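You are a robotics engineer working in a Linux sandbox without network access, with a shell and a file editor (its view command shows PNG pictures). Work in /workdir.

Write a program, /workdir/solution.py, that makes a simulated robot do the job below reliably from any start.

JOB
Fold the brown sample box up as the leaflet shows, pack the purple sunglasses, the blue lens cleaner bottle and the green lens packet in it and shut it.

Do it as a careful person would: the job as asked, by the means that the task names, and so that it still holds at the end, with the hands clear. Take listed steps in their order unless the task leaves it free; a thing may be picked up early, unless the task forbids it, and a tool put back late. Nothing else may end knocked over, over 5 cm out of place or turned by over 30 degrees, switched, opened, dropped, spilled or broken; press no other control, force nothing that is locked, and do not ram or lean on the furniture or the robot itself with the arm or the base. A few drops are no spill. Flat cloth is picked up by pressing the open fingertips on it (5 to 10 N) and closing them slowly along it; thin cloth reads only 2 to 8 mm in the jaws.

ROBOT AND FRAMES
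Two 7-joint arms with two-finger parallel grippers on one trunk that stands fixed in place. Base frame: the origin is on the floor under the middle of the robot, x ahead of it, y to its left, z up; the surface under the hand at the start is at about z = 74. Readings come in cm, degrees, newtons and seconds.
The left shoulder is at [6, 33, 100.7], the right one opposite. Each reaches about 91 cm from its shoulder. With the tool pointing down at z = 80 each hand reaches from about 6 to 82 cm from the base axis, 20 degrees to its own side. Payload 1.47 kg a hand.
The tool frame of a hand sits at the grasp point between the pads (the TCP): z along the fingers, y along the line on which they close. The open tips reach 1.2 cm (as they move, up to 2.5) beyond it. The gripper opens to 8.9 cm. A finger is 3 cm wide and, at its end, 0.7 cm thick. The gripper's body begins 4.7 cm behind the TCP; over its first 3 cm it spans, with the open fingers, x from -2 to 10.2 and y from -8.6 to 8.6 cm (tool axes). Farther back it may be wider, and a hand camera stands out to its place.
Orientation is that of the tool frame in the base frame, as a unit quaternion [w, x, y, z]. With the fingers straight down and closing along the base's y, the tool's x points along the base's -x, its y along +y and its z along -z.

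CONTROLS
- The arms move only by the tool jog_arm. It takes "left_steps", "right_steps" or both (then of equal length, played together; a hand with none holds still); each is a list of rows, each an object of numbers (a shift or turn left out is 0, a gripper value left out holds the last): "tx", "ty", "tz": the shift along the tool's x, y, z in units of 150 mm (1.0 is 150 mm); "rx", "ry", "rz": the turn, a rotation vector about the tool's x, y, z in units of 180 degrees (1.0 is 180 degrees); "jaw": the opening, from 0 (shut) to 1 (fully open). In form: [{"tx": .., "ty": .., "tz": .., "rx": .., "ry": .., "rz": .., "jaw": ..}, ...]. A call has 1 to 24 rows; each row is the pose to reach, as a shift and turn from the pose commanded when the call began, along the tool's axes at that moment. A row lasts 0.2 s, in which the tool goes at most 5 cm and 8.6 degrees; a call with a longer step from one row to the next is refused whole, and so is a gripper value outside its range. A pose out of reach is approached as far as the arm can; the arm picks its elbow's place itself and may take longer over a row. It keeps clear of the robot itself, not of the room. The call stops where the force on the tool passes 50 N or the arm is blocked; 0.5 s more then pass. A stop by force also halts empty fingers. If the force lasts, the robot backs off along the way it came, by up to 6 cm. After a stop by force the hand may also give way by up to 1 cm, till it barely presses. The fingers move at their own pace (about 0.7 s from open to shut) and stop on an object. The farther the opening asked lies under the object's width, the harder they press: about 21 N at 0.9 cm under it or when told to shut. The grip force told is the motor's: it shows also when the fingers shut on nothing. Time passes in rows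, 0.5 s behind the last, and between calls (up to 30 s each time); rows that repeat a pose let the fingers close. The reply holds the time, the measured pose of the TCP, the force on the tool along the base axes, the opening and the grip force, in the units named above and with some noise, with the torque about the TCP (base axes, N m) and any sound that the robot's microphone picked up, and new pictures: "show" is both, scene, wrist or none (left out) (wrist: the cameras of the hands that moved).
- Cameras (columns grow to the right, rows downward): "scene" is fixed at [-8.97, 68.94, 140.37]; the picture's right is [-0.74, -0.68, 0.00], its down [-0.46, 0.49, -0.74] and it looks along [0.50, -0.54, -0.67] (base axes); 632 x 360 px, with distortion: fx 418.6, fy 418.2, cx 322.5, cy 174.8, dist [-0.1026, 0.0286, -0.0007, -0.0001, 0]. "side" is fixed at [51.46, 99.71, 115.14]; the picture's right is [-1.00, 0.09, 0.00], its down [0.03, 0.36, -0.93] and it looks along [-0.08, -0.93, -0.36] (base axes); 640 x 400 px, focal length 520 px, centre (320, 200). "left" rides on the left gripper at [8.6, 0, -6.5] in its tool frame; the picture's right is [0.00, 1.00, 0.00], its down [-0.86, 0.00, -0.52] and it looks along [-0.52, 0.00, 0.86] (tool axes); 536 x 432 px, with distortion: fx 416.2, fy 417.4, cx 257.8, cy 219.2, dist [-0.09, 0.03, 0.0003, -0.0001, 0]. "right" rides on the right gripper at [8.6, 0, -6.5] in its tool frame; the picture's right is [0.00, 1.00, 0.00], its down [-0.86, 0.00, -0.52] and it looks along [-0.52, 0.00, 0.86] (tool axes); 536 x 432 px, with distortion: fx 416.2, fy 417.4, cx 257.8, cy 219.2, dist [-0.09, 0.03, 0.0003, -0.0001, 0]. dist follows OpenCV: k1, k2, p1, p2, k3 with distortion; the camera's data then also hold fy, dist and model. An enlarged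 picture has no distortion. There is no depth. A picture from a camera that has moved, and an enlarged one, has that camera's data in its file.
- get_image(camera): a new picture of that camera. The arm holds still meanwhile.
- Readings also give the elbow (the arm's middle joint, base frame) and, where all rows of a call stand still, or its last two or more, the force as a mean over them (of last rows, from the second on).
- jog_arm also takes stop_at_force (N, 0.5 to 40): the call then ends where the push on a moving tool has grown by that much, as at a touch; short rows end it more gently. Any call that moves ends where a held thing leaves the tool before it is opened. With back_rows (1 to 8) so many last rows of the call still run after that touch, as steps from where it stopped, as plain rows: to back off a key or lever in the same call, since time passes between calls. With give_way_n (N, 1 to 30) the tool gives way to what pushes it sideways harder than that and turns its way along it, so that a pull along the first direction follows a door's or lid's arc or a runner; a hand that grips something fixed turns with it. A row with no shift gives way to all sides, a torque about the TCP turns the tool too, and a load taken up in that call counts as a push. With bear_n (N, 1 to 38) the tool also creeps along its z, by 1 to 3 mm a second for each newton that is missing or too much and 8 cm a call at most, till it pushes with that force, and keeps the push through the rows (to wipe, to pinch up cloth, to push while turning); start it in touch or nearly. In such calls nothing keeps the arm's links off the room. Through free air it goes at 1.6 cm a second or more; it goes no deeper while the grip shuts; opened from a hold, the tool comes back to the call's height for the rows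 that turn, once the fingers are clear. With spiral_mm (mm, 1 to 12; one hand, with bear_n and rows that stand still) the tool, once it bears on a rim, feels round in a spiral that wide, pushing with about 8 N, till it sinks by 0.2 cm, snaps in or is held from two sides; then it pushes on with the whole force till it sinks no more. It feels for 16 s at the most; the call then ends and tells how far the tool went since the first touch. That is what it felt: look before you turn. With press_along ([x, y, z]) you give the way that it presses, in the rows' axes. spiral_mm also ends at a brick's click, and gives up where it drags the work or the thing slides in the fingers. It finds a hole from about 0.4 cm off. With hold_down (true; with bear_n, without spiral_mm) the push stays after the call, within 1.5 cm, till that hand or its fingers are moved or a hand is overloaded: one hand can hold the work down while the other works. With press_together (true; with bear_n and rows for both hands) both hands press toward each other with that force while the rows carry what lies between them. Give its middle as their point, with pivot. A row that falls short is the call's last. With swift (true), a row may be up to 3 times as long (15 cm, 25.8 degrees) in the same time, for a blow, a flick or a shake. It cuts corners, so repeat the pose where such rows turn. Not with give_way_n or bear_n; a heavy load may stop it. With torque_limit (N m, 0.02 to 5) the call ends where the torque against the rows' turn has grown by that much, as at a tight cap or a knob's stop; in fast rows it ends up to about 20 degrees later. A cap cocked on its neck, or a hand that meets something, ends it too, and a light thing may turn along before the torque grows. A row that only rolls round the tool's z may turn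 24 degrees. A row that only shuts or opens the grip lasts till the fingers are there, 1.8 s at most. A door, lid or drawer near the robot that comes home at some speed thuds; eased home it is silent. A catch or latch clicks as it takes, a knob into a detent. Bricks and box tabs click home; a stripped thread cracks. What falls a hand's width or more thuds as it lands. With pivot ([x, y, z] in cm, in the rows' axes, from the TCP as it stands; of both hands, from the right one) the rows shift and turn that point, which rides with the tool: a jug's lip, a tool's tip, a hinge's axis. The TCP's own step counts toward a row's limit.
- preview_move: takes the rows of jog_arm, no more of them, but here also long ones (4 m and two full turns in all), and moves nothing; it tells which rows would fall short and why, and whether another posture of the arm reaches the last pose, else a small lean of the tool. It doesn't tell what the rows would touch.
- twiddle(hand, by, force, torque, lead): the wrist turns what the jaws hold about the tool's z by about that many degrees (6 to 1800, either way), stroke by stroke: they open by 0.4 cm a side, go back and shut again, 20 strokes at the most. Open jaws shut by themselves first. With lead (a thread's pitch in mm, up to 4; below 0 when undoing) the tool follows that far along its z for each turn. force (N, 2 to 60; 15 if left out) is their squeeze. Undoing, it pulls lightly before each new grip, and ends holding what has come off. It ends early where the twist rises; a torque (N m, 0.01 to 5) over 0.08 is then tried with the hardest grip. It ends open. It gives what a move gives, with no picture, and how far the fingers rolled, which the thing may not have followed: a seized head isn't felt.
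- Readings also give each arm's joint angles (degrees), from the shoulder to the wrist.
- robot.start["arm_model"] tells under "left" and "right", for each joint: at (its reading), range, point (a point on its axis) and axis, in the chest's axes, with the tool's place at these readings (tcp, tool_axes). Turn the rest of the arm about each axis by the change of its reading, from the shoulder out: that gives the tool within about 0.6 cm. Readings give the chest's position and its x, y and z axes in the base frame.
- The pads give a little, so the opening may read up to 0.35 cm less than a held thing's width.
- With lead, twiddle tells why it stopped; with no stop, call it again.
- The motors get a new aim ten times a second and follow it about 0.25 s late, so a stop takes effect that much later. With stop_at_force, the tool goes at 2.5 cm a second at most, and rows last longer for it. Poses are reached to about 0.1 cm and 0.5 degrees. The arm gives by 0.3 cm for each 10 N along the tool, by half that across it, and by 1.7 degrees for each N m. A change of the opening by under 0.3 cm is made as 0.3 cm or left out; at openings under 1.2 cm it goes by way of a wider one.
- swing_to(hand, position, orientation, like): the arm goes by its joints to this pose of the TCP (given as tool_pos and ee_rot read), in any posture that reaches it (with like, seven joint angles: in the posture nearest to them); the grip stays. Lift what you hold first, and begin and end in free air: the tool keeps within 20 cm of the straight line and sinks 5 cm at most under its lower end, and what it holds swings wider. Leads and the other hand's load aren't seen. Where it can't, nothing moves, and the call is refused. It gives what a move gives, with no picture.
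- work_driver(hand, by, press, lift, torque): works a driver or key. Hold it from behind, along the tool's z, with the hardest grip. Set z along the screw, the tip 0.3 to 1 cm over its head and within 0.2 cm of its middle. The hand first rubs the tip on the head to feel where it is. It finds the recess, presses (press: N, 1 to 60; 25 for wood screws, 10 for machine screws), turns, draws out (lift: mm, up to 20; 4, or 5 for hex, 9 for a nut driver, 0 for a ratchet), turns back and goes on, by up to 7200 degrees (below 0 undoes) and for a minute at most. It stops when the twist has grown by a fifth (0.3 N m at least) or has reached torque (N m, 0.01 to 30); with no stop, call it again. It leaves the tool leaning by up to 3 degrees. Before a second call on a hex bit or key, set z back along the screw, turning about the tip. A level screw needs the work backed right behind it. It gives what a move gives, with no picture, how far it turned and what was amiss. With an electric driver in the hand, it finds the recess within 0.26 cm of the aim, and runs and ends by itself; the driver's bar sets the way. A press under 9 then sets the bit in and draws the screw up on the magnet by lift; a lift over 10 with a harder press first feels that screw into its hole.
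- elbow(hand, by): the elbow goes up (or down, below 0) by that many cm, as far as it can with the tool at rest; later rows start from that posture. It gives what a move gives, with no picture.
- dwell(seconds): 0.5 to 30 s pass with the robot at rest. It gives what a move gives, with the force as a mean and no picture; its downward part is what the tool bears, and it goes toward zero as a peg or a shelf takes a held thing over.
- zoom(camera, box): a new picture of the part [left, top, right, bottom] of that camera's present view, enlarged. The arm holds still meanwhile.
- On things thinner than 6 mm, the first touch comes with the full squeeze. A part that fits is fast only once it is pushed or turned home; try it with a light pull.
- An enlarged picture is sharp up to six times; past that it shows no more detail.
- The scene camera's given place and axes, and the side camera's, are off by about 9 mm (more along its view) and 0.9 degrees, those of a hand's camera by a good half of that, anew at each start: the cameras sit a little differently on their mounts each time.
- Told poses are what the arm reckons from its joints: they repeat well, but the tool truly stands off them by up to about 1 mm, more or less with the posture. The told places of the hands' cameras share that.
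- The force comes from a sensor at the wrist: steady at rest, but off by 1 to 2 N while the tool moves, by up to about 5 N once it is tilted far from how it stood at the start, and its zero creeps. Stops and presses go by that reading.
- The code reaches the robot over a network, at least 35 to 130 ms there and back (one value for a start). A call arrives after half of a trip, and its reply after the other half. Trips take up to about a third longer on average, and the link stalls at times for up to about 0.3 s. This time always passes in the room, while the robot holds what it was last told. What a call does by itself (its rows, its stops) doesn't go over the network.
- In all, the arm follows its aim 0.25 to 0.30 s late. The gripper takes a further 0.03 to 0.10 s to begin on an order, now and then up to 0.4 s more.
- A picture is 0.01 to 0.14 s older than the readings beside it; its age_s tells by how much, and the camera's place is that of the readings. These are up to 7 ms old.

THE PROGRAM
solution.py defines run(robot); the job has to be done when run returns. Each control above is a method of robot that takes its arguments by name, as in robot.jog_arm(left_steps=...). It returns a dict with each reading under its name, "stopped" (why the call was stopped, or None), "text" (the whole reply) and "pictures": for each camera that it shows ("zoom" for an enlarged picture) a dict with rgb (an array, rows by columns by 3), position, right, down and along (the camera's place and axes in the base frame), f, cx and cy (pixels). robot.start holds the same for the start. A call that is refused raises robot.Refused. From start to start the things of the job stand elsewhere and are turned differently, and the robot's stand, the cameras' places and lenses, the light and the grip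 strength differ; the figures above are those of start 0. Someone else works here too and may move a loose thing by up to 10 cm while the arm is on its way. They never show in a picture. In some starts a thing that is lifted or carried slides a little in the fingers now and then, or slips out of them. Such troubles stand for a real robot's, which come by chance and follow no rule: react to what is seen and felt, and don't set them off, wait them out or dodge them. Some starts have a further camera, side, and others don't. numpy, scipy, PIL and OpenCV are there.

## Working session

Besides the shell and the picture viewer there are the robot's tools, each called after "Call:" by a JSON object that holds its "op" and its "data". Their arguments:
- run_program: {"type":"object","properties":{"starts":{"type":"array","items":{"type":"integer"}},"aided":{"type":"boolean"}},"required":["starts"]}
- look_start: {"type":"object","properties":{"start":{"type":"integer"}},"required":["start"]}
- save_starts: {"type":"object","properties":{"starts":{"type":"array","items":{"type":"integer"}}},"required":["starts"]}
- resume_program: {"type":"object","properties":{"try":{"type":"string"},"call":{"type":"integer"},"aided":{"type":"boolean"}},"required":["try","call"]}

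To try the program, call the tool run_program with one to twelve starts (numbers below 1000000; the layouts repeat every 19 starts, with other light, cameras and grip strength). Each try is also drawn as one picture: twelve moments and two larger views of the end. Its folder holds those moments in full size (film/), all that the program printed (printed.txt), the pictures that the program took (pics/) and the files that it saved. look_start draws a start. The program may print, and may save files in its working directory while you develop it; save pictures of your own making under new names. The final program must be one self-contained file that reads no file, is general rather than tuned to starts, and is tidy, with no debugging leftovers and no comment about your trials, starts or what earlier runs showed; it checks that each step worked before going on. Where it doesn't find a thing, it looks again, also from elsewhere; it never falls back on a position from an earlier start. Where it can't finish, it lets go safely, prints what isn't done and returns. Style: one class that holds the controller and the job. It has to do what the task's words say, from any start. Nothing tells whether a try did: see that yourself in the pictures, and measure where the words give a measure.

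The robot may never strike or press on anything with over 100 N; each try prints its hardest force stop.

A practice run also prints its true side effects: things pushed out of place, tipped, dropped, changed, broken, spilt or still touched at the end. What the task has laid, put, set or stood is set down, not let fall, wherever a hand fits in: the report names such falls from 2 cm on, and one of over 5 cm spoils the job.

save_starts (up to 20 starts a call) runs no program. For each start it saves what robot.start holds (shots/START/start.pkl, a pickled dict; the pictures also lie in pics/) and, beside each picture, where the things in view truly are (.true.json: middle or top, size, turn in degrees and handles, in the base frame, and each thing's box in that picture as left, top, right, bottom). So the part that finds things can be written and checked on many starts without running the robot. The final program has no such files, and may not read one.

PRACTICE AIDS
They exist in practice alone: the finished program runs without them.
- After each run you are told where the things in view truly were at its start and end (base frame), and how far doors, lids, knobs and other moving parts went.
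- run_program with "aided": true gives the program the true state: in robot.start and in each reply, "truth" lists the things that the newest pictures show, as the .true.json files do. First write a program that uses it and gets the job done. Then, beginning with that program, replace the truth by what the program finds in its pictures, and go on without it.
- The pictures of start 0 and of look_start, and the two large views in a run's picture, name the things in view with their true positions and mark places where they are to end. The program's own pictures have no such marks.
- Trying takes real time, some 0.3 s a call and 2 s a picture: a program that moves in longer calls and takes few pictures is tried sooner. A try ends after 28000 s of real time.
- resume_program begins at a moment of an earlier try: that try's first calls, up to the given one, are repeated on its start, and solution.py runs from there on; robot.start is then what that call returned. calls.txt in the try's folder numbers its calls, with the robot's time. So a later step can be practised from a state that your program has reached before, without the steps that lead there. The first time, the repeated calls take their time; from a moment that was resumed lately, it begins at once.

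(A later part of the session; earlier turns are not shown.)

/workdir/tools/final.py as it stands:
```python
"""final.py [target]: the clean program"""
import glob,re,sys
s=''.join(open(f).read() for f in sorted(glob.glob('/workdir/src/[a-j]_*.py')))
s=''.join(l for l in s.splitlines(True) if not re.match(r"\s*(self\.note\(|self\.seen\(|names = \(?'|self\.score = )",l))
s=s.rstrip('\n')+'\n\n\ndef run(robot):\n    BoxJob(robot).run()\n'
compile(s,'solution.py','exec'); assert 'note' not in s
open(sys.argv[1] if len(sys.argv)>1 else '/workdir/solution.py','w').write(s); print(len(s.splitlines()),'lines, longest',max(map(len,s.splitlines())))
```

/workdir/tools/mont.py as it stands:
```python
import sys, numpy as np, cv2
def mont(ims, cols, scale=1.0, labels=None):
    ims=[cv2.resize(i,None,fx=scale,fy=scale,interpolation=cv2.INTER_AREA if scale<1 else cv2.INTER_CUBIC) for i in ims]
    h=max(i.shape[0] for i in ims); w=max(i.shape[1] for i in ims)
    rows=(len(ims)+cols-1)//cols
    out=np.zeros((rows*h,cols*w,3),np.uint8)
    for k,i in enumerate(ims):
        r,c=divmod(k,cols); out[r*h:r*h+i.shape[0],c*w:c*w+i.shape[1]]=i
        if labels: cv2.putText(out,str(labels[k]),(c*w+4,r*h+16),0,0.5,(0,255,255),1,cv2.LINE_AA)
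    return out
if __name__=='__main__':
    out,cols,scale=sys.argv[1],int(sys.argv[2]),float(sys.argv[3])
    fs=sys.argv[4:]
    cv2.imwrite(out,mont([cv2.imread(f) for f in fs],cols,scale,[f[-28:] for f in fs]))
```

```bash
cd /workdir && cat src/h_pack.py src/i_shut.py src/k_note.py src/t4.py; cat src/dbg.py
```

```text
    # ---------------------------------------------------------------- packing

    def find(self, view, good, expected=None):
        """Where a view shows one of the goods: its middle on the table's plane and the way its length runs.

        What lies outside of the view counts half; of equally good places, the one nearest to the expected wins.
        """
        def from_above(image, points, height):
            return sample(image, self.project(view, points + Z * (self.box['z'] + height)))

        own = coloured(view, good)
        pale = view['lit'] * (1 - view['table']) * np.clip(1.8 - 6 * np.linalg.norm(view['tints'], axis=2), 0, 0.7)
        density = from_above(cv2.blur(own * view['lit'], (5, 5)), GRID, good.heights[1])
        density *= (np.abs(GRID[..., 0] - self.table_edge - 23) < 24) & (GRID[..., 1] < 50)
        _, most, _, (column, row) = cv2.minMaxLoc(cv2.GaussianBlur(density, (0, 0), 3 / CELL))
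        if most < 0.012:
            return None
        offsets = np.arange(-130, 131) / 10
        patch = GRID[row, column] + np.stack(np.meshgrid(offsets, offsets, [0.0], indexing='ij'), -1)[:, :, 0]
        glare = pale * (good.cap == 0)
        plan = np.min([np.maximum(main_hull(from_above(own, patch, height) > 0.5), from_above(glare - 0.5, patch, height) + 0.5)
                       for height in good.heights], 0)
        plan = cv2.GaussianBlur(plan, (0, 0), 3)
        doubt = 0 if expected is None else 0.006 * np.linalg.norm((patch[80:-80, 80:-80] - expected)[..., :2], axis=2)

        def match(yaw):
            shape = draw((161, 161), [rectangle(good.length, good.width) @ turn(Z, yaw).T[:, 1::-1] * 10 + 80])
            _, inside, _, (j, i) = cv2.minMaxLoc(cv2.matchTemplate(plan, np.float32(shape / shape.sum()), cv2.TM_CCORR) - doubt)
            return inside, yaw, i + 80, j + 80

        yaw = max(map(match, range(0, 180, 10)))[1]
        score, yaw, i, j = max(map(match, range(yaw - 7, yaw + 8)))
        self.score = score, most
        if score < 0.55:
            return None
        middle, along = patch[i, j], turn(Z, yaw) @ X
        if good.cap:
            spots = np.linspace((good.length / 2 + 0.5) * along, (good.length / 2 + good.cap - 0.5) * along, 9)
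            along = along * max((1, -1), key=lambda sign: from_above(pale, middle + sign * spots[None], 2).mean())
        return middle + Z * self.box['z'], along

    def locate(self, name, guess=None):
        """Find one of the goods and end hovering over it. Returns its middle, its direction and the last view."""
        good = GOODS[name]
        for lookout in (None, (45, -22), (54, -14), (42, -4), (50, -25)):
            if lookout:
                self.swing('right', (vec(*lookout, self.box['z'] + 41), down(-Y), FULL_OPEN))
                guess = self.find(self.look('right'), good)
            for _ in range(3):
                if guess is None:
                    break
                middle, along = guess
                camera = along * np.sign(along @ vec(cos(35), -sin(35), 0))
                self.swing('right', (middle + 3.5 * camera + 19 * Z, down(camera), FULL_OPEN))
                view = self.look('right')
                guess = self.find(view, good)
                self.seen(name, guess)
                if guess and np.linalg.norm(guess[0] - middle) < 1.5 and abs(guess[1] @ camera) > cos(10):
                    return guess[0], guess[1] * (1 if good.cap else np.sign(guess[1] @ camera)), view
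        raise RuntimeError(f'the {name} could not be found')

    def seat(self, good):
        """Where one of the goods belongs: its middle and its direction."""
        origin, axes = self.frame()
        return origin + axes @ good.place, axes @ good.way

    def misplacement(self, good, middle, along):
        """How far the ends of one of the goods are from where they belong."""
        place, way = self.seat(good)
        return max(np.linalg.norm(middle - place + end * (along - way)) for end in (-good.length / 2, good.length / 2))

    def plan_grip(self, good, middle, along, view):
        """The hand's places, each (x, y, azimuth of its camera), for taking one of the goods and for leaving it."""
        def room(grip):
            points = np.array([[middle + (grip + step) * along + side * (good.width / 2 + gap) * np.cross(Z, along) + 1.5 * Z
                                for step in np.linspace(-1.6, 1.6, 9)] for side in (-1, 1) for gap in (0.8, 1.2, 1.6)])
            x, y, _ = np.moveaxis((points - origin) @ axes, -1, 0)
            walls = (np.abs(x) < 9.5) & (np.abs(y) < 7.8) & ((np.abs(x) > 8.9) | (y < -6.5) | (np.abs(x) > 3.8) & (y > 6.7))
            free = sample(view['card'] + view['table'], self.project(view, points))
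            return (free - 5 * walls).mean() - 0.15 * abs(grip - good.grips[0]) / good.length

        origin, axes = self.frame()
        grip, sign = max(good.grips, key=room), np.sign(along @ self.aim['right'][1][:, 0])
        (place, way), final = self.seat(good), max(grip, good.grips[0], key=abs)
        return vec(*(middle + grip * along)[:2], azimuth(sign * along)), vec(*(place + final * way)[:2], azimuth(sign * way))

    def over(self, good, place, height, opening=None):
        """The right hand's pose at a place, with the fingertips this high over the table."""
        height += self.box['z'] + reach(opening or good.width)
        return vec(*place[:2], height), down(turn(Z, place[2]) @ X), opening

    def take(self, good, middle, place):
        """Grip one of the goods low down and lightly, and see that it lies as before. Returns the fingertips' height."""
        self.go('right', *[self.over(good, place, height, good.width + 1.1) for height in (14, 5.7)])
        level = self.touch('right', self.over(good, place, -0.6, good.width + 1.1)) - 0.6
        if level > 1.1:
            raise RuntimeError('a finger came down on something')
        self.go('right', self.over(good, place, level + 0.3))
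        for squeeze in np.arange(0.5, good.width - 1.3, 0.35):
            self.go('right', (None, None, good.width - squeeze))
            if self.grip() > 7:
                break
        self.note('gripped', level, self.opening('right'), self.grip())
        if self.grip() < 7 or self.opening('right') > good.width + 0.5:
            raise RuntimeError('the grip missed')
        found = self.find(self.look('right'), good, middle)
        self.note('held', found[0] - middle if found else 'None', self.score)
        if found and abs((found[0] - middle) @ self.aim['right'][1][:, 0]) > 1.6:
            raise RuntimeError('it was moved before the grip')
        self.carrying = True
        return level + 0.3

    def set_down(self, good, place, level):
        """Lower what is held until it rests. Returns whether that was at about the expected level."""
        short = self.touch('right', self.over(good, place, level - 1))
        self.note('set down', short - 1, self.opening('right'))
        return short < 2.3

    def transfer(self, good, middle, start, end):
        """Carry one of the goods round the lid and over the side wall, and set it down; back again if it does not fit."""
        level, onward = self.take(good, middle, start), self.frame()[1] @ Y
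        beside = start + onward * ((end - start) @ onward) + Z * (end - start)
        route = [self.over(good, place, 10) for place in (*np.linspace(start, beside, 3), end)]
        self.go('right', self.over(good, start, level + 0.5), *route, step=3)
        self.note('carried', self.opening('right'), self.grip())
        if self.grip() > 3 and not (self.stands('left') and self.set_down(good, end, level - 0.2)):
            self.go('right', *route[::-1], step=3)
            self.set_down(good, start, level)
        self.carrying = False
        self.go('right', (None, None, good.width + 0.8))
        self.lift('right', by=self.box['z'] + 19 - self.measured('right')[0][2])

    def fetch_box(self):
        """Slide the box back to the packing place by its front wall."""
        hand, wall, place = 'left' if self.box['y'] > 12 else 'right', vec(0, -7.08, 3.2), self.packing_place()
        self.stand_off(OTHER[hand], max((self.box['y'] - place[1]) * SIDE_OF[OTHER[hand]], 0))
        self.pinch(hand, wall, down(SIDE_OF[hand] * X), 3)
        self.slide(hand, wall, down(SIDE_OF[hand] * X), place)
        self.let_go(hand, 3)

    def watch_box(self):
        """With the left hand out of the way, make sure that the box stands at the packing place."""
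        for _ in range(5):
            miss = vec(self.box['x'], self.box['y'], self.box['yaw']) - self.packing_place()
            if np.linalg.norm(miss * (1, 1, 0.25)) > 2:
                self.attempt(self.fetch_box)
            else:
                self.stand_off('left')
                if self.stands('left'):
                    return
            self.inspect()
        raise RuntimeError('the box could not be kept within reach')

    def pack(self, name, packed=False):
        """Bring one of the goods to its place in the box. Returns whether it had to be moved."""
        good = GOODS[name]
        for attempt in range(7):
            self.watch_box()
            middle, along, view = self.locate(name, self.seat(good) if packed or attempt else None)
            self.note('misplaced', self.misplacement(good, middle, along))
            if self.misplacement(good, middle, along) < 0.7 + 0.07 * attempt + 0.2 * packed:
                return attempt > 0
            self.attempt(self.transfer, good, middle, *self.plan_grip(good, middle, along, view))
        raise RuntimeError(f'the {name} could not be put into the box')

    def pack_goods(self):
        for name in GOODS:
            self.pack(name)
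        for _ in range(3):
            if not any([self.pack(name, packed=True) for name in GOODS]):
                return
        raise RuntimeError('the goods do not lie side by side in the box')

    # ---------------------------------------------------------------- shutting

    def behind_lid(self, back, lid, distance, x, slope, lean, opening, gap=0):
        """The left hand with its nearer finger against the outside of the lid and the other behind the back wall."""
        upward = vec(0, cos(slope), sin(slope))
        rotation = tool(X * sin(lean) - upward * cos(lean), upward)
        near = np.sign(rotation[:, 1] @ np.cross(X, upward))
        point, along, inner = on_lid(back, lid, distance)
        finger = FINGER * (1, near, 1) @ rotation.T
        finger = finger[finger[:, 0] + x > -8.85]
        heights = finger @ inner
        contact = np.average(finger @ along, weights=np.exp(4 * heights))
        return self.pose(point + x * X - inner * (heights.max() + CARD / 2 + gap) - along * contact, rotation,
                         vec(0, near * opening / 2, reach(opening)), opening)

    def tuck_lid(self):
        """Swing the lid down with the left hand while the right holds the box and then guides the flap in."""
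        def rim(y, z):
            return self.pose(vec(0, y, z), turn(Y, 25) @ down(-Y, -Y, 33), vec(-0.3, -0.6, reach(0)))

        def guide(y, z, x=1):
            return self.pose(vec(x, y, z), down(-Y), vec(-1.5, 0, reach(4)), 4)

        def clamp(lid, slope, opening=7.6, gap=0):
            return self.behind_lid(90.5, lid, 6.5, 1, slope, 48, opening, gap)

        names = 'back', 'lid', 'flap', 'left wing', 'right wing'
        rest = min(self.box['back'], 38) - 12
        self.swing('right', rim(-9.5, 13))
        self.go('right', rim(-7.55, 6.5))
        self.ease('right', rim(-7.55, 5.3))
        self.go('right', *[rim(-7.55, 4.73)] * 2, step=0.3)
        self.bear('right', 15)
        self.confirm('left')
        position, rotation, _ = self.behind_lid(rest, 0, 7, -5.5, 90, 62, 0)
        aside = self.frame()[1] @ -X
        self.swing('left', (position + 10 * aside + 5 * Z, rotation, 0))
        self.go('left', (position + 7 * aside, None, None), (position, None, None),
                *[self.behind_lid(back, 0, distance, -5.5, 90, 62, 0) for back, distance in np.linspace((rest + 7, 7), (90, 8), 7)])
        self.note('up', *names)
        self.go('left', *[self.behind_lid(91, *values) for values in (
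            (10, 8, -5.5, 84, 61, 0), (18, 8, -5.5, 74, 60, 0), (24, 7.8, -5, 64, 57, 0), (30, 7.5, -4, 58, 54, 0),
            (34, 7.2, -2.5, 55, 50, 0), (38, 7, -1, 55, 48, 0), (40, 6.8, 0, 50, 48, 2), (42, 6.6, 0.5, 48, 48, 4),
            (44, 6.5, 1, 47, 48, 6), (46, 6.5, 1, 47, 48, 7.6))], clamp(52, 50), clamp(57, 52), clamp(61, 54))
        self.note('61', *names)
        self.go('right', rim(-7.55, 5.4), rim(-10.5, 5.8))
        self.settle('right')
        self.go('left', clamp(66, 55), clamp(70.5, 57))
        self.note('70', *names)
        self.go('right', guide(-10, 6.8))
        self.go('right', *[guide(*point) for point in ((-9.3, 6.6), (-8.4, 5.85), (-7.6, 5.2), (-6.8, 5.1), (-6.1, 5.1))], step=0.4)
        self.note('guided', *names)
        self.move({'left': [clamp(lid, slope, 7.4) for lid, slope in ((76, 60), (80, 63), (84, 66))],
                   'right': [guide(y, 5.1) for y in (-6.2, -6.5, -6.7)]}, step=0.2)
        self.note('84', *names)
        self.go('right', guide(-7.5, 5.2), guide(-11, 6), guide(-11, 14, 9))
        self.go('left', *[clamp(lid, slope, 7.4) for lid, slope in ((87, 68), (90, 70), (92, 70), (92, 70))])
        self.note('pressed', *names)
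        self.go('left', *[clamp(90, 70, 7.8, gap) for gap in (0.5, 1.5, 12)])
        self.note('released', *names)
        self.stand_off('left')
        self.box.update(back=88.0, lid=92.0, flap=87.0)

    def shut(self):
        for _ in range(4):
            self.watch_box()
            self.attempt(self.tuck_lid)
            self.inspect('back', 'lid')
            self.note('lid tip', on_lid(self.box['back'], self.box['lid'], 13.77)[0])
            if self.box['back'] > 80 and on_lid(self.box['back'], self.box['lid'], 13.77)[0][2] < 6.2:
                return
        raise RuntimeError('the lid does not stay shut')

    # ---------------------------------------------------------------- the job

    def run(self):
        steps = [(self.lay_out, 'laying the flat box out'), (self.fold_sides, 'folding the side walls and their ears'),
                 (self.fold_front, 'locking the front wall'), (self.fold_lid, 'folding the back wall and the lid'),
                 (self.pack_goods, 'packing the sunglasses, the bottle and the packet'), (self.shut, 'shutting the lid')]
        for index, (step, _) in enumerate(steps):
            if not self.attempt(step):
                print('Not done:', '; '.join(what for _, what in steps[index:]))
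                return
        print('The box is folded, packed and shut.')
    def note(self, *words):
        pass

    def seen(self, *what):
        pass

DROPS=[dict(sunglasses=0.55,bottle=0.6,packet=0.5),dict(sunglasses=0.8,bottle=0.8,packet=0.85),dict(sunglasses=1.0,bottle=0.92,packet=1.0),dict(sunglasses=0.2,bottle=0.3,packet=0.7)]
def main(d):
    k=int(open('/workdir/tmp/k').read()); open('/workdir/tmp/k','w').write(str(k+1)); todo=dict(DROPS[k%len(DROPS)]); d.say('variant',k)
    d.restore('055_start31','fold_lid'); d.tag='pack'
    real=d.transfer
    def transfer(good,middle,start,end):
        name=next(n for n in GOODS if GOODS[n] is good)
        if name not in todo: return real(good,middle,start,end)
        level=d.take(good,middle,start); part=todo.pop(name); onward=d.frame()[1]@Y
        beside=start+onward*((end-start)@onward)+Z*(end-start)
        a,b=np.linalg.norm((beside-start)[:2]),np.linalg.norm((end-beside)[:2]); s=part*(a+b)
        pts=[start,start+(beside-start)*s/a] if s<a else [start,(start+beside)/2,beside,beside+(end-beside)*(s-a)/b]
        d.go('right',d.over(good,start,level+0.5),*[d.over(good,p,10) for p in pts],step=3)
        d.go('right',(None,None,good.width+1)); d.say('DROPPED',name,part)
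        raise RuntimeError('the held thing left the tool')
    d.transfer=transfer
    d.pack_goods(); d.checkpoint('pack_goods')

import pickle, os, sys, time, traceback
np.set_printoptions(precision=2,suppress=True,linewidth=170)
class Dev(BoxJob):
    def __init__(s,robot):
        s.out={'log':[],'pics':[]}; s.T={}; s.keep(robot.start)
        if 'left_width' not in robot.start:
            robot.start={**robot.start,**robot.dwell(seconds=0.5)}
        super().__init__(robot)
    def say(s,*a):
        with open('log.txt','a') as f: print(*a,file=f)
    def keep(s,r):
        s.out['log'].append({k:v for k,v in r.items() if k not in ('pictures','arm_model')})
        for t in r.get('truth') or []: s.T[t['name'].replace('brown sample box ','')]=dict(t,clock=r.get('clock'))
    def call(s,control,**a):
        r=super().call(control,**a); s.keep(r); s.out['log'][-1]['control']=control
        for k,p in (r.get('pictures') or {}).items(): s.out['pics'].append(dict(p,camera=k,truth=dict(s.T),n=len(s.out['log'])-1,tag=getattr(s,'tag',''),box=dict(s.box)))
        x=s.extra()
        if x and not ('stop_at_force' in a and 'changed by as much' in x) and 'bear_n' not in a and control=='jog_arm' or (control=='swing_to' and r['stopped']): s.say('   !!',len(s.out['log'])-1,x[:160])
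        return r
    def extra(s):
        return ' | '.join(l for l in s.state['text'].split('\n') if l and not l.startswith(('clock','left_','right_','chest')) and 'joints allow' not in l and 'stops so far' not in l)
    def err(s):
        b=s.T.get('brown sample box')
        if not b: return ''
        yaw=b['yaw']; l,r=s.T.get('left side'),s.T.get('right side')
        return f"e({s.box['x']-b['centre'][0]:.2f},{s.box['y']-b['centre'][1]:.2f},{wrap(s.box['yaw']-yaw):.1f})"+(f" tilt{b['tilt']}" if b['tilt'] else '')
    def Fb(s,h): return (s.frame()[1].T@s.force(h)).round(0).astype(int)
    def note(s,*w):
        o=' '.join((f"{short(x)}={s.T[NAMES[x]]['now']:.0f}" if NAMES[x] in s.T else x+'=?') if isinstance(x,str) and x in NAMES else str(np.round(x,2 if np.ndim(x)==0 else 1) if not isinstance(x,str) else x) for x in w)
        s.say(f"{len(s.out['log'])-1} t{s.state['clock']:.0f} {o} L{s.Fb('left')} R{s.Fb('right')} {s.err()}")
    def fit(s,views,spread,*a,**k):
        q=super().fit(views,spread,*a,**k)
        s.say(f"  fit#{len(s.out['pics'])-1} {q:.2f} {s.err()}",' '.join(f"{short(k)}={s.box[k]:.0f}/{s.T[NAMES[k]]['now'] if NAMES[k] in s.T else -99:.0f}" for k in spread if k in NAMES)); return q
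    def seen(s,k,f):
        t=s.T.get(TN[k])
        if f is None or not t: return s.say('  seen',k,None if f is None else 'no truth')
        e=(f[0]+f[1]*GOODS[k].cap/2-t['centre'])@np.array([f[1],np.cross(Z,f[1])]).T; a=np.degrees(np.arctan2(f[1][1],f[1][0]))-t['yaw']-(0 if k=='sunglasses' else 90)
        o,A=s.frame(); b=s.T['brown sample box']; tb=(vec(*t['centre'])-b['centre'])@turn(Z,b['yaw'])
        s.say(f"  seen#{len(s.out['pics'])-1} {k} err({e[0]:.2f},{e[1]:.2f},{wrap(a,180):.0f}) score {s.score[0]:.2f} {s.score[1]:.2f} true in box {tb.round(1)} yaw {wrap(t['yaw']-b['yaw'],180):.0f} tilt {t['tilt']}")
    def checkpoint(s,name):
        s.out.setdefault('cp',{})[name]=(len(s.out['log'])-1+s.out.get('base',0),pickle.dumps({k:v for k,v in vars(s).items() if k not in('robot','out','state')})); s.say('CHECKPOINT',name,s.out['cp'][name][0])
    def restore(s,run,name):
        import glob
        n,b=pickle.load(open(glob.glob(f'/workdir/runs/{run}/out.pkl')[0],'rb'))['cp'][name]; T=s.T; vars(s).update(pickle.loads(b)); s.T.update(T); s.out['base']=n
TN={'sunglasses':'purple sunglasses','bottle':'blue lens cleaner bottle','packet':'green lens packet'}
NAMES={'front':'front wall','rim':'wall top','inner':'inner wall','back':'back wall','lid':'lid','flap':'lid flap',**{f'{h} wing':f'{h} lid wing' for h in HANDS},**{k:k for k in PANELS if 'side' in k or 'ear' in k}}
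def short(k): return ''.join(w[0] for w in k.split()) if ' ' in k else k
def run(robot):
    d=Dev(robot)
    try: main(d)
    except Exception as e: d.say(traceback.format_exc()[-600:]); print(repr(e))
    finally: pickle.dump(d.out,open('out.pkl','wb'))
```

```bash
cd /workdir && python3 tools/final.py && python3 - <<'E'
import ast,re
s=open('solution.py').read()
t=ast.parse(s)
names=set(re.findall(r'\w+',s))
import collections
c=collections.Counter(re.findall(r'\w+',s))
for n in ast.walk(t):
    if isinstance(n,(ast.FunctionDef,ast.ClassDef)) and c[n.name]<2: print('unused',n.name)
for n in t.body:
    if isinstance(n,ast.Assign):
        for x in n.targets:
            if isinstance(x,ast.Name) and c[x.id]<2: print('unused',x.id)
# unused locals
for f in ast.walk(t):
    if isinstance(f,ast.FunctionDef):
        st={n.id for n in ast.walk(f) if isinstance(n,ast.Name) and isinstance(n.ctx,ast.Store)}
        ld={n.id for n in ast.walk(f) if isinstance(n,ast.Name) and isinstance(n.ctx,ast.Load)}
        a={x.arg for x in f.args.args}-{'self'}
        u=(st|a)-ld-{'_'}
        if u: print(f.name,u)
print([ (i+1,len(l)) for i,l in enumerate(s.splitlines()) if len(l)>128])
E
ls runs/059_start31; cat tools/pics.py | head -30
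```

```text
1370 lines, longest 134
unused __init__
[(783, 132), (815, 131), (895, 130), (939, 134), (945, 131), (1040, 131), (1107, 131), (1329, 132), (1338, 132)]
calls.txt
film
film.png
log.txt
out.pkl
pics
printed.txt
solution.py
"""pics.py RUNGLOB cols scale [regex on 'camera:tag'] [slice]"""
import sys,pickle,cv2,glob,re
sys.path.insert(0,'/workdir/tools')
from mont import mont
ims=[];ls=[]
for run in sorted(glob.glob(f'/workdir/runs/{sys.argv[1]}'),key=lambda s:int(s.split('start')[-1])):
    o=pickle.load(open(run+'/out.pkl','rb'))
    for i,p in enumerate(o['pics']):
        l=f"{run.split('start')[-1]}#{i} {p['camera']}:{p['tag']}"
        if re.search(sys.argv[4] if len(sys.argv)>4 else '.',l): ims.append(p['rgb'][:,:,::-1].copy()); ls.append(l)
if len(sys.argv)>5: s=eval('slice('+sys.argv[5]+')'); ims=ims[s]; ls=ls[s]
cv2.imwrite('/workdir/tmp/v.png',mont(ims,int(sys.argv[2]),float(sys.argv[3]),ls)); print(len(ims))
```

Call:
{"op": "run_program", "data": {"starts": [100,101,102,103,104,105,106,107,108,109], "aided": false}}

```text
start 100: the program ran to its end; ended at 768 s after 398 calls; force stops 0; side effects: none; picture: runs/060_start100/film.png
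truly, at the start (base frame, cm): brown sample box middle [46.0, 26.7, 74.1], turned -4.0 degrees; purple sunglasses middle [55.0, -9.7, 76.3], turned -35.0 degrees; brown sample box inside top [46.0, 26.9, 74.3], turned -4.0 degrees; blue lens cleaner bottle middle [46.4, -13.9, 75.6], turned -31.0 degrees; green lens packet middle [53.3, -18.8, 75.4], turned -40.0 degrees; purple sunglasses inner arm middle [55.3, -8.6, 75.2], turned to -0.0 degrees (shut 0.0, open 86.0); goods tray middle [52.1, -13.7, 74.5], turned -35.0 degrees; purple sunglasses outer arm middle [55.8, -9.0, 74.8], turned to 0.6 degrees (shut 0.0, open 86.0); brown sample box left side middle [34.6, 27.6, 74.1], turned to 0.0 degrees (shut 90.0, open 0.0); brown sample box left front ear middle [33.9, 17.7, 74.1], turned to -0.0 degrees (shut 90.0, open 0.0); brown sample box front wall middle [45.3, 17.1, 74.1], turned to -0.0 degrees (shut 90.0, open 0.0); brown sample box left back ear middle [35.4, 37.2, 74.1], turned to 0.0 degrees (shut 90.0, open 0.0); brown sample box wall top middle [45.1, 14.5, 74.1], turned to -0.0 degrees (shut 90.0, open 0.0); brown sample box back wall middle [46.8, 36.4, 74.1], turned to -0.0 degrees (shut 90.0, open 0.0); brown sample box inner wall middle [44.9, 11.9, 74.1], turned to 0.0 degrees (shut 90.0, open 0.0); brown sample box right side middle [57.4, 25.8, 74.1], turned to 0.0 degrees (shut 90.0, open 0.0)
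truly, at the end (base frame, cm): brown sample box middle [37.9, 13.9, 74.1], turned -90.0 degrees; purple sunglasses middle [35.2, 14.0, 76.1], turned -90.0 degrees; brown sample box inside top [38.0, 13.9, 74.3], turned -90.0 degrees; blue lens cleaner bottle middle [42.2, 16.5, 75.4], turned 180.0 degrees; green lens packet middle [40.9, 9.2, 75.2], turned -90.0 degrees; brown sample box right lid wing middle [38.3, 5.4, 76.8], turned to 94.7 degrees (shut 90.0, open 0.0); brown sample box left lid wing middle [38.4, 22.5, 76.8], turned to 93.6 degrees (shut 90.0, open 0.0); brown sample box right side middle [37.8, 4.8, 76.4], turned to 89.8 degrees (shut 90.0, open 0.0); brown sample box left side middle [37.9, 23.1, 76.4], turned to 90.0 degrees (shut 90.0, open 0.0); brown sample box right back ear middle [44.9, 7.3, 76.4], turned to 90.0 degrees (shut 90.0, open 0.0); brown sample box left back ear middle [45.0, 20.5, 76.4], turned to 90.1 degrees (shut 90.0, open 0.0); brown sample box lid middle [38.6, 13.9, 78.5], turned to 93.8 degrees (shut 90.0, open 0.0); brown sample box right front ear middle [30.8, 7.7, 76.4], turned to 89.6 degrees (shut 90.0, open 0.0); brown sample box left front ear middle [30.8, 20.2, 76.4], turned to 89.6 degrees (shut 90.0, open 0.0); brown sample box wall top middle [30.8, 14.0, 78.6], turned to 91.9 degrees (shut 90.0, open 0.0); brown sample box back wall middle [45.4, 13.9, 76.4], turned to 87.3 degrees (shut 90.0, open 0.0)
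truly, parts that move: purple sunglasses inner arm turns from 0 (shut) to 86 (open) degrees: -0 at the start, -0 to 0.1 on the way, -0 at the end; purple sunglasses outer arm turns from 0 (shut) to 86 (open) degrees: 0.6 at the start, 0.2 to 1 on the way, 0.7 at the end; brown sample box left side turns from 90 (shut) to 0 (open) degrees: 0 at the start, 0 to 152.3 on the way, 90 at the end; brown sample box left front ear turns from 90 (shut) to 0 (open) degrees: -0 at the start, -50.9 to 144.7 on the way, 89.6 at the end; brown sample box front wall turns from 90 (shut) to 0 (open) degrees: -0 at the start, -0 to 90.8 on the way, 89.4 at the end; brown sample box left back ear turns from 90 (shut) to 0 (open) degrees: 0 at the start, -50.8 to 159.1 on the way, 90.1 at the end; brown sample box wall top turns from 90 (shut) to 0 (open) degrees: -0 at the start, -0.1 to 98.4 on the way, 91.9 at the end; brown sample box back wall turns from 90 (shut) to 0 (open) degrees: -0 at the start, -1.4 to 90.7 on the way, 87.3 at the end
The box is folded, packed and shut.

start 101: the program ran to its end; ended at 775 s after 405 calls; force stops 0; side effects: none; picture: runs/060_start101/film.png
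truly, at the start (base frame, cm): brown sample box middle [39.5, 20.3, 74.1], turned -36.0 degrees; purple sunglasses middle [49.9, -20.3, 76.3], turned 156.0 degrees; brown sample box inside top [39.6, 20.5, 74.3], turned -36.0 degrees; blue lens cleaner bottle middle [57.4, -14.4, 75.6], turned 160.0 degrees; green lens packet middle [49.7, -10.9, 75.4], turned 151.0 degrees; brown sample box right side middle [48.7, 13.5, 74.1], turned to 0.0 degrees (shut 90.0, open 0.0); brown sample box right front ear middle [42.8, 5.6, 74.1], turned to -0.0 degrees (shut 90.0, open 0.0); brown sample box front wall middle [33.8, 12.5, 74.1], turned to -0.0 degrees (shut 90.0, open 0.0); brown sample box right back ear middle [54.4, 21.3, 74.1], turned to 0.0 degrees (shut 90.0, open 0.0); brown sample box wall top middle [32.2, 10.5, 74.1], turned to -0.0 degrees (shut 90.0, open 0.0); brown sample box back wall middle [45.3, 28.1, 74.1], turned to -0.0 degrees (shut 90.0, open 0.0); brown sample box inner wall middle [30.7, 8.4, 74.1], turned to 0.0 degrees (shut 90.0, open 0.0); brown sample box left side middle [30.3, 27.1, 74.1], turned to 0.0 degrees (shut 90.0, open 0.0); brown sample box left front ear middle [24.5, 19.1, 74.1], turned to -0.0 degrees (shut 90.0, open 0.0); purple sunglasses inner arm middle [49.7, -21.3, 75.2], turned to -0.0 degrees (shut 0.0, open 86.0); brown sample box left back ear middle [36.1, 34.8, 74.1], turned to 0.0 degrees (shut 90.0, open 0.0)
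truly, at the end (base frame, cm): brown sample box middle [37.8, 12.0, 74.1], turned -90.0 degrees; purple sunglasses middle [35.3, 12.4, 76.1], turned 90.0 degrees; brown sample box inside top [38.0, 12.0, 74.3], turned -90.0 degrees; blue lens cleaner bottle middle [42.2, 14.6, 75.4], turned -180.0 degrees; green lens packet middle [41.0, 7.3, 75.2], turned -90.0 degrees; brown sample box right lid wing middle [38.3, 3.4, 76.9], turned to 93.6 degrees (shut 90.0, open 0.0); brown sample box left lid wing middle [38.2, 20.6, 76.9], turned to 93.7 degrees (shut 90.0, open 0.0); brown sample box right side middle [37.8, 2.9, 76.4], turned to 90.4 degrees (shut 90.0, open 0.0); brown sample box left side middle [37.8, 21.1, 76.4], turned to 90.3 degrees (shut 90.0, open 0.0); brown sample box right back ear middle [44.9, 5.4, 76.4], turned to 90.0 degrees (shut 90.0, open 0.0); brown sample box left back ear middle [44.9, 18.6, 76.4], turned to 90.0 degrees (shut 90.0, open 0.0); brown sample box lid middle [38.5, 12.0, 78.6], turned to 93.1 degrees (shut 90.0, open 0.0); brown sample box right front ear middle [30.7, 5.7, 76.4], turned to 89.6 degrees (shut 90.0, open 0.0); brown sample box left front ear middle [30.7, 18.3, 76.4], turned to 89.6 degrees (shut 90.0, open 0.0); brown sample box wall top middle [30.7, 12.0, 78.7], turned to 89.5 degrees (shut 90.0, open 0.0); brown sample box back wall middle [45.3, 12.0, 76.4], turned to 87.3 degrees (shut 90.0, open 0.0)
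truly, parts that move: brown sample box right side turns from 90 (shut) to 0 (open) degrees: 0 at the start, 0 to 152.9 on the way, 90.4 at the end; brown sample box right front ear turns from 90 (shut) to 0 (open) degrees: -0 at the start, -53 to 142.1 on the way, 89.6 at the end; brown sample box front wall turns from 90 (shut) to 0 (open) degrees: -0 at the start, -0 to 91.4 on the way, 89.3 at the end; brown sample box right back ear turns from 90 (shut) to 0 (open) degrees: 0 at the start, -53 to 158.7 on the way, 90 at the end; brown sample box wall top turns from 90 (shut) to 0 (open) degrees: -0 at the start, -0 to 98.1 on the way, 89.5 at the end; brown sample box back wall turns from 90 (shut) to 0 (open) degrees: -0 at the start, -1.4 to 90.7 on the way, 87.3 at the end; brown sample box inner wall turns from 90 (shut) to 0 (open) degrees: 0 at the start, -0.2 to 109.6 on the way, 89.5 at the end; brown sample box left side turns from 90 (shut) to 0 (open) degrees: 0 at the start, 0 to 150.6 on the way, 90.3 at the end
transfer is broken off: the grip missed
The box is folded, packed and shut.

start 102: the program ran to its end; ended at 710 s after 371 calls; force stops 0; side effects: none; picture: runs/060_start102/film.png
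truly, at the start (base frame, cm): brown sample box middle [41.4, 15.5, 74.1], turned -92.0 degrees; purple sunglasses middle [33.6, -15.5, 76.3], turned 104.0 degrees; brown sample box inside top [41.6, 15.5, 74.3], turned -92.0 degrees; blue lens cleaner bottle middle [42.9, -17.9, 75.6], turned 107.0 degrees; green lens packet middle [40.9, -9.7, 75.4], turned 98.0 degrees; goods tray middle [38.4, -14.4, 74.5], turned 103.0 degrees; brown sample box left side middle [41.7, 26.9, 74.1], turned to 0.0 degrees (shut 90.0, open 0.0); brown sample box back wall middle [51.1, 15.2, 74.1], turned to -0.0 degrees (shut 90.0, open 0.0); purple sunglasses inner arm middle [32.7, -16.1, 75.2], turned to -0.0 degrees (shut 0.0, open 86.0); brown sample box front wall middle [31.7, 15.8, 74.1], turned to -0.0 degrees (shut 90.0, open 0.0); brown sample box left back ear middle [51.3, 26.6, 74.1], turned to 0.0 degrees (shut 90.0, open 0.0); brown sample box wall top middle [29.1, 15.9, 74.1], turned to -0.0 degrees (shut 90.0, open 0.0); brown sample box left front ear middle [31.8, 27.2, 74.1], turned to -0.0 degrees (shut 90.0, open 0.0); brown sample box right side middle [41.1, 4.1, 74.1], turned to 0.0 degrees (shut 90.0, open 0.0); brown sample box inner wall middle [26.6, 16.0, 74.1], turned to 0.0 degrees (shut 90.0, open 0.0); brown sample box right back ear middle [50.7, 3.8, 74.1], turned to 0.0 degrees (shut 90.0, open 0.0)
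truly, at the end (base frame, cm): brown sample box middle [37.8, 11.9, 74.1], turned -91.0 degrees; brown sample box inside top [37.9, 11.9, 74.3], turned -91.0 degrees; blue lens cleaner bottle middle [42.2, 14.7, 75.4], turned 180.0 degrees; green lens packet middle [41.1, 7.1, 75.2], turned 90.0 degrees; brown sample box left lid wing middle [38.3, 20.4, 76.8], turned to 96.3 degrees (shut 90.0, open 0.0); brown sample box right lid wing middle [38.2, 3.3, 76.8], turned to 93.5 degrees (shut 90.0, open 0.0); brown sample box left side middle [37.9, 21.0, 76.4], turned to 89.4 degrees (shut 90.0, open 0.0); brown sample box right side middle [37.7, 2.7, 76.4], turned to 89.4 degrees (shut 90.0, open 0.0); brown sample box right back ear middle [44.8, 5.2, 76.4], turned to 89.4 degrees (shut 90.0, open 0.0); brown sample box left back ear middle [44.9, 18.4, 76.4], turned to 89.4 degrees (shut 90.0, open 0.0); brown sample box lid middle [38.5, 11.9, 78.5], turned to 94.1 degrees (shut 90.0, open 0.0); brown sample box left front ear middle [30.7, 18.3, 76.4], turned to 89.6 degrees (shut 90.0, open 0.0); brown sample box right front ear middle [30.6, 5.6, 76.4], turned to 89.6 degrees (shut 90.0, open 0.0); brown sample box wall top middle [30.7, 11.9, 78.7], turned to 90.0 degrees (shut 90.0, open 0.0); brown sample box back wall middle [45.3, 11.8, 76.4], turned to 87.3 degrees (shut 90.0, open 0.0); brown sample box lid flap middle [31.5, 11.9, 76.5], turned to 85.5 degrees (shut 90.0, open 0.0)
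truly, parts that move: brown sample box left side turns from 90 (shut) to 0 (open) degrees: 0 at the start, 0 to 150.3 on the way, 89.4 at the end; brown sample box back wall turns from 90 (shut) to 0 (open) degrees: -0 at the start, -1.4 to 90.7 on the way, 87.3 at the end; purple sunglasses inner arm turns from 0 (shut) to 86 (open) degrees: -0 at the start, -0 to 0.1 on the way, -0 at the end; brown sample box front wall turns from 90 (shut) to 0 (open) degrees: -0 at the start, -0 to 91.4 on the way, 89.3 at the end; brown sample box left back ear turns from 90 (shut) to 0 (open) degrees: 0 at the start, -43.1 to 159.8 on the way, 89.4 at the end; brown sample box wall top turns from 90 (shut) to 0 (open) degrees: -0 at the start, -0 to 98.2 on the way, 90 at the end; brown sample box left front ear turns from 90 (shut) to 0 (open) degrees: -0 at the start, -43.1 to 140.4 on the way, 89.6 at the end; brown sample box right side turns from 90 (shut) to 0 (open) degrees: 0 at the start, 0 to 150.6 on the way, 89.4 at the end
The box is folded, packed and shut.

start 103: the program ran to its end; ended at 730 s after 385 calls; force stops 0; side effects: none; picture: runs/060_start103/film.png
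truly, at the start (base frame, cm): brown sample box middle [45.9, 25.2, 74.1], turned -138.0 degrees; purple sunglasses middle [40.4, -11.2, 76.3], turned 80.0 degrees; brown sample box inside top [46.0, 25.1, 74.3], turned -138.0 degrees; blue lens cleaner bottle middle [47.8, -17.3, 75.6], turned 83.0 degrees; green lens packet middle [49.4, -8.9, 75.4], turned 74.0 degrees; purple sunglasses inner arm middle [39.3, -11.4, 75.2], turned to -0.0 degrees (shut 0.0, open 86.0); goods tray middle [45.2, -12.2, 74.5], turned 79.0 degrees; purple sunglasses outer arm middle [39.5, -10.7, 74.8], turned to 0.6 degrees (shut 0.0, open 86.0); brown sample box right lid wing middle [51.0, 4.0, 74.1], turned to 0.0 degrees (shut 90.0, open 0.0); brown sample box right side middle [37.4, 17.5, 74.1], turned to 0.0 degrees (shut 90.0, open 0.0); brown sample box front wall middle [39.4, 32.4, 74.1], turned to -0.0 degrees (shut 90.0, open 0.0); brown sample box right front ear middle [30.8, 24.9, 74.1], turned to -0.0 degrees (shut 90.0, open 0.0); brown sample box wall top middle [37.7, 34.3, 74.1], turned to -0.0 degrees (shut 90.0, open 0.0); brown sample box inner wall middle [36.0, 36.2, 74.1], turned to 0.0 degrees (shut 90.0, open 0.0); brown sample box right back ear middle [43.9, 10.4, 74.1], turned to 0.0 degrees (shut 90.0, open 0.0); brown sample box back wall middle [52.4, 18.0, 74.1], turned to -0.0 degrees (shut 90.0, open 0.0)
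truly, at the end (base frame, cm): brown sample box middle [37.7, 14.0, 74.1], turned -90.0 degrees; purple sunglasses middle [35.1, 14.2, 76.1], turned 89.0 degrees; brown sample box inside top [37.8, 14.0, 74.3], turned -90.0 degrees; blue lens cleaner bottle middle [42.2, 17.1, 75.4], turned -180.0 degrees; green lens packet middle [41.0, 9.3, 75.2], turned 89.0 degrees; brown sample box right lid wing middle [38.1, 5.4, 76.9], turned to 92.6 degrees (shut 90.0, open 0.0); brown sample box left lid wing middle [38.1, 22.6, 76.9], turned to 93.3 degrees (shut 90.0, open 0.0); brown sample box left side middle [37.7, 23.2, 76.4], turned to 90.0 degrees (shut 90.0, open 0.0); brown sample box right side middle [37.6, 4.9, 76.4], turned to 90.3 degrees (shut 90.0, open 0.0); brown sample box right back ear middle [44.7, 7.4, 76.4], turned to 90.3 degrees (shut 90.0, open 0.0); brown sample box left back ear middle [44.8, 20.6, 76.4], turned to 90.1 degrees (shut 90.0, open 0.0); brown sample box lid middle [38.4, 14.0, 78.6], turned to 92.9 degrees (shut 90.0, open 0.0); brown sample box left front ear middle [30.6, 20.3, 76.4], turned to 89.6 degrees (shut 90.0, open 0.0); brown sample box right front ear middle [30.6, 7.8, 76.4], turned to 89.6 degrees (shut 90.0, open 0.0); brown sample box wall top middle [30.6, 14.0, 78.6], turned to 90.9 degrees (shut 90.0, open 0.0); brown sample box back wall middle [45.2, 14.0, 76.4], turned to 87.3 degrees (shut 90.0, open 0.0)
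truly, parts that move: purple sunglasses inner arm turns from 0 (shut) to 86 (open) degrees: -0 at the start, -0 to 0.1 on the way, -0 at the end; purple sunglasses outer arm turns from 0 (shut) to 86 (open) degrees: 0.6 at the start, 0.2 to 1 on the way, 0.7 at the end; brown sample box right lid wing turns from 90 (shut) to 0 (open) degrees: 0 at the start, 0 to 172 on the way, 92.6 at the end; brown sample box right side turns from 90 (shut) to 0 (open) degrees: 0 at the start, 0 to 152.8 on the way, 90.3 at the end; brown sample box front wall turns from 90 (shut) to 0 (open) degrees: -0 at the start, -0 to 91.2 on the way, 89.3 at the end; brown sample box right front ear turns from 90 (shut) to 0 (open) degrees: -0 at the start, -52.5 to 144.1 on the way, 89.6 at the end; brown sample box wall top turns from 90 (shut) to 0 (open) degrees: -0 at the start, -0 to 98.3 on the way, 90.9 at the end; brown sample box inner wall turns from 90 (shut) to 0 (open) degrees: 0 at the start, -0.2 to 110 on the way, 88.2 at the end
The box is folded, packed and shut.

start 104: the program ran to its end; ended at 794 s after 399 calls; force stops 0; side effects: none; picture: runs/060_start104/film.png
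truly, at the start (base frame, cm): brown sample box middle [47.9, 21.2, 74.1], turned 1.0 degrees; purple sunglasses middle [53.9, -16.8, 76.3], turned 54.0 degrees; brown sample box inside top [47.9, 21.4, 74.3], turned 1.0 degrees; blue lens cleaner bottle middle [58.0, -25.5, 75.6], turned 58.0 degrees; green lens packet middle [63.0, -18.6, 75.4], turned 49.0 degrees; brown sample box front wall middle [48.1, 11.5, 74.1], turned to -0.0 degrees (shut 90.0, open 0.0); brown sample box wall top middle [48.2, 8.9, 74.1], turned to -0.0 degrees (shut 90.0, open 0.0); brown sample box left front ear middle [36.7, 11.0, 74.1], turned to -0.0 degrees (shut 90.0, open 0.0); brown sample box inner wall middle [48.2, 6.4, 74.1], turned to 0.0 degrees (shut 90.0, open 0.0); brown sample box left side middle [36.5, 21.0, 74.1], turned to 0.0 degrees (shut 90.0, open 0.0); brown sample box right front ear middle [59.5, 11.5, 74.1], turned to -0.0 degrees (shut 90.0, open 0.0); brown sample box back wall middle [47.8, 30.9, 74.1], turned to -0.0 degrees (shut 90.0, open 0.0); brown sample box right side middle [59.4, 21.4, 74.1], turned to 0.0 degrees (shut 90.0, open 0.0); purple sunglasses inner arm middle [52.9, -16.5, 75.2], turned to -0.0 degrees (shut 0.0, open 86.0); brown sample box left back ear middle [36.4, 30.6, 74.1], turned to 0.0 degrees (shut 90.0, open 0.0); purple sunglasses outer arm middle [53.3, -16.0, 74.8], turned to 0.6 degrees (shut 0.0, open 86.0)
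truly, at the end (base frame, cm): brown sample box middle [38.8, 12.0, 74.1], turned -90.0 degrees; purple sunglasses middle [36.2, 12.1, 76.1], turned 89.0 degrees; brown sample box inside top [39.0, 12.0, 74.3], turned -90.0 degrees; blue lens cleaner bottle middle [43.3, 15.1, 75.4], turned -180.0 degrees; green lens packet middle [42.1, 7.2, 75.2], turned 90.0 degrees; brown sample box left lid wing middle [39.3, 20.5, 76.7], turned to 94.4 degrees (shut 90.0, open 0.0); brown sample box right lid wing middle [39.2, 3.4, 76.7], turned to 95.0 degrees (shut 90.0, open 0.0); brown sample box left side middle [38.8, 21.1, 76.4], turned to 90.3 degrees (shut 90.0, open 0.0); brown sample box right side middle [38.7, 2.8, 76.4], turned to 90.1 degrees (shut 90.0, open 0.0); brown sample box right back ear middle [45.8, 5.3, 76.4], turned to 90.8 degrees (shut 90.0, open 0.0); brown sample box left back ear middle [45.9, 18.5, 76.4], turned to 90.9 degrees (shut 90.0, open 0.0); brown sample box lid middle [39.5, 12.0, 78.4], turned to 94.6 degrees (shut 90.0, open 0.0); brown sample box left front ear middle [31.7, 18.3, 76.4], turned to 89.6 degrees (shut 90.0, open 0.0); brown sample box right front ear middle [31.7, 5.7, 76.4], turned to 89.6 degrees (shut 90.0, open 0.0); brown sample box wall top middle [31.7, 12.0, 78.7], turned to 88.6 degrees (shut 90.0, open 0.0); brown sample box back wall middle [46.3, 11.9, 76.4], turned to 87.5 degrees (shut 90.0, open 0.0)
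truly, parts that move: brown sample box front wall turns from 90 (shut) to 0 (open) degrees: -0 at the start, -0 to 91.8 on the way, 89.3 at the end; brown sample box wall top turns from 90 (shut) to 0 (open) degrees: -0 at the start, -0 to 98.3 on the way, 88.6 at the end; brown sample box left front ear turns from 90 (shut) to 0 (open) degrees: -0 at the start, -50.2 to 141.8 on the way, 89.6 at the end; brown sample box inner wall turns from 90 (shut) to 0 (open) degrees: 0 at the start, 0 to 110 on the way, 90.5 at the end; brown sample box left side turns from 90 (shut) to 0 (open) degrees: 0 at the start, 0 to 152.2 on the way, 90.3 at the end; brown sample box right front ear turns from 90 (shut) to 0 (open) degrees: -0 at the start, -43.7 to 141.3 on the way, 89.6 at the end; brown sample box back wall turns from 90 (shut) to 0 (open) degrees: -0 at the start, -1.4 to 90.7 on the way, 87.5 at the end; brown sample box right side turns from 90 (shut) to 0 (open) degrees: 0 at the start, 0 to 150.4 on the way, 90.1 at the end
The box is folded, packed and shut.

start 105: the program ran to its end; ended at 741 s after 382 calls; force stops 0; side effects: none; picture: runs/060_start105/film.png
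truly, at the start (base frame, cm): brown sample box middle [48.6, 23.7, 74.1], turned -117.0 degrees; purple sunglasses middle [49.3, -4.8, 76.3], turned 43.0 degrees; brown sample box inside top [48.8, 23.7, 74.3], turned -117.0 degrees; blue lens cleaner bottle middle [51.6, -14.1, 75.6], turned 46.0 degrees; green lens packet middle [57.9, -8.4, 75.4], turned 37.0 degrees; purple sunglasses inner arm middle [48.4, -4.2, 75.2], turned to -0.0 degrees (shut 0.0, open 86.0); purple sunglasses outer arm middle [48.9, -3.8, 74.8], turned to 0.6 degrees (shut 0.0, open 86.0); goods tray middle [52.6, -8.5, 74.5], turned 42.0 degrees; brown sample box front wall middle [40.0, 28.1, 74.1], turned to -0.0 degrees (shut 90.0, open 0.0); brown sample box wall top middle [37.7, 29.3, 74.1], turned to -0.0 degrees (shut 90.0, open 0.0); brown sample box right front ear middle [34.6, 18.1, 74.1], turned to -0.0 degrees (shut 90.0, open 0.0); brown sample box inner wall middle [35.4, 30.4, 74.1], turned to 0.0 degrees (shut 90.0, open 0.0); brown sample box right side middle [43.5, 13.6, 74.1], turned to 0.0 degrees (shut 90.0, open 0.0); brown sample box right back ear middle [52.0, 9.2, 74.1], turned to 0.0 degrees (shut 90.0, open 0.0); brown sample box right lid wing middle [61.0, 5.8, 74.1], turned to 0.0 degrees (shut 90.0, open 0.0); brown sample box left front ear middle [45.0, 38.4, 74.1], turned to -0.0 degrees (shut 90.0, open 0.0)
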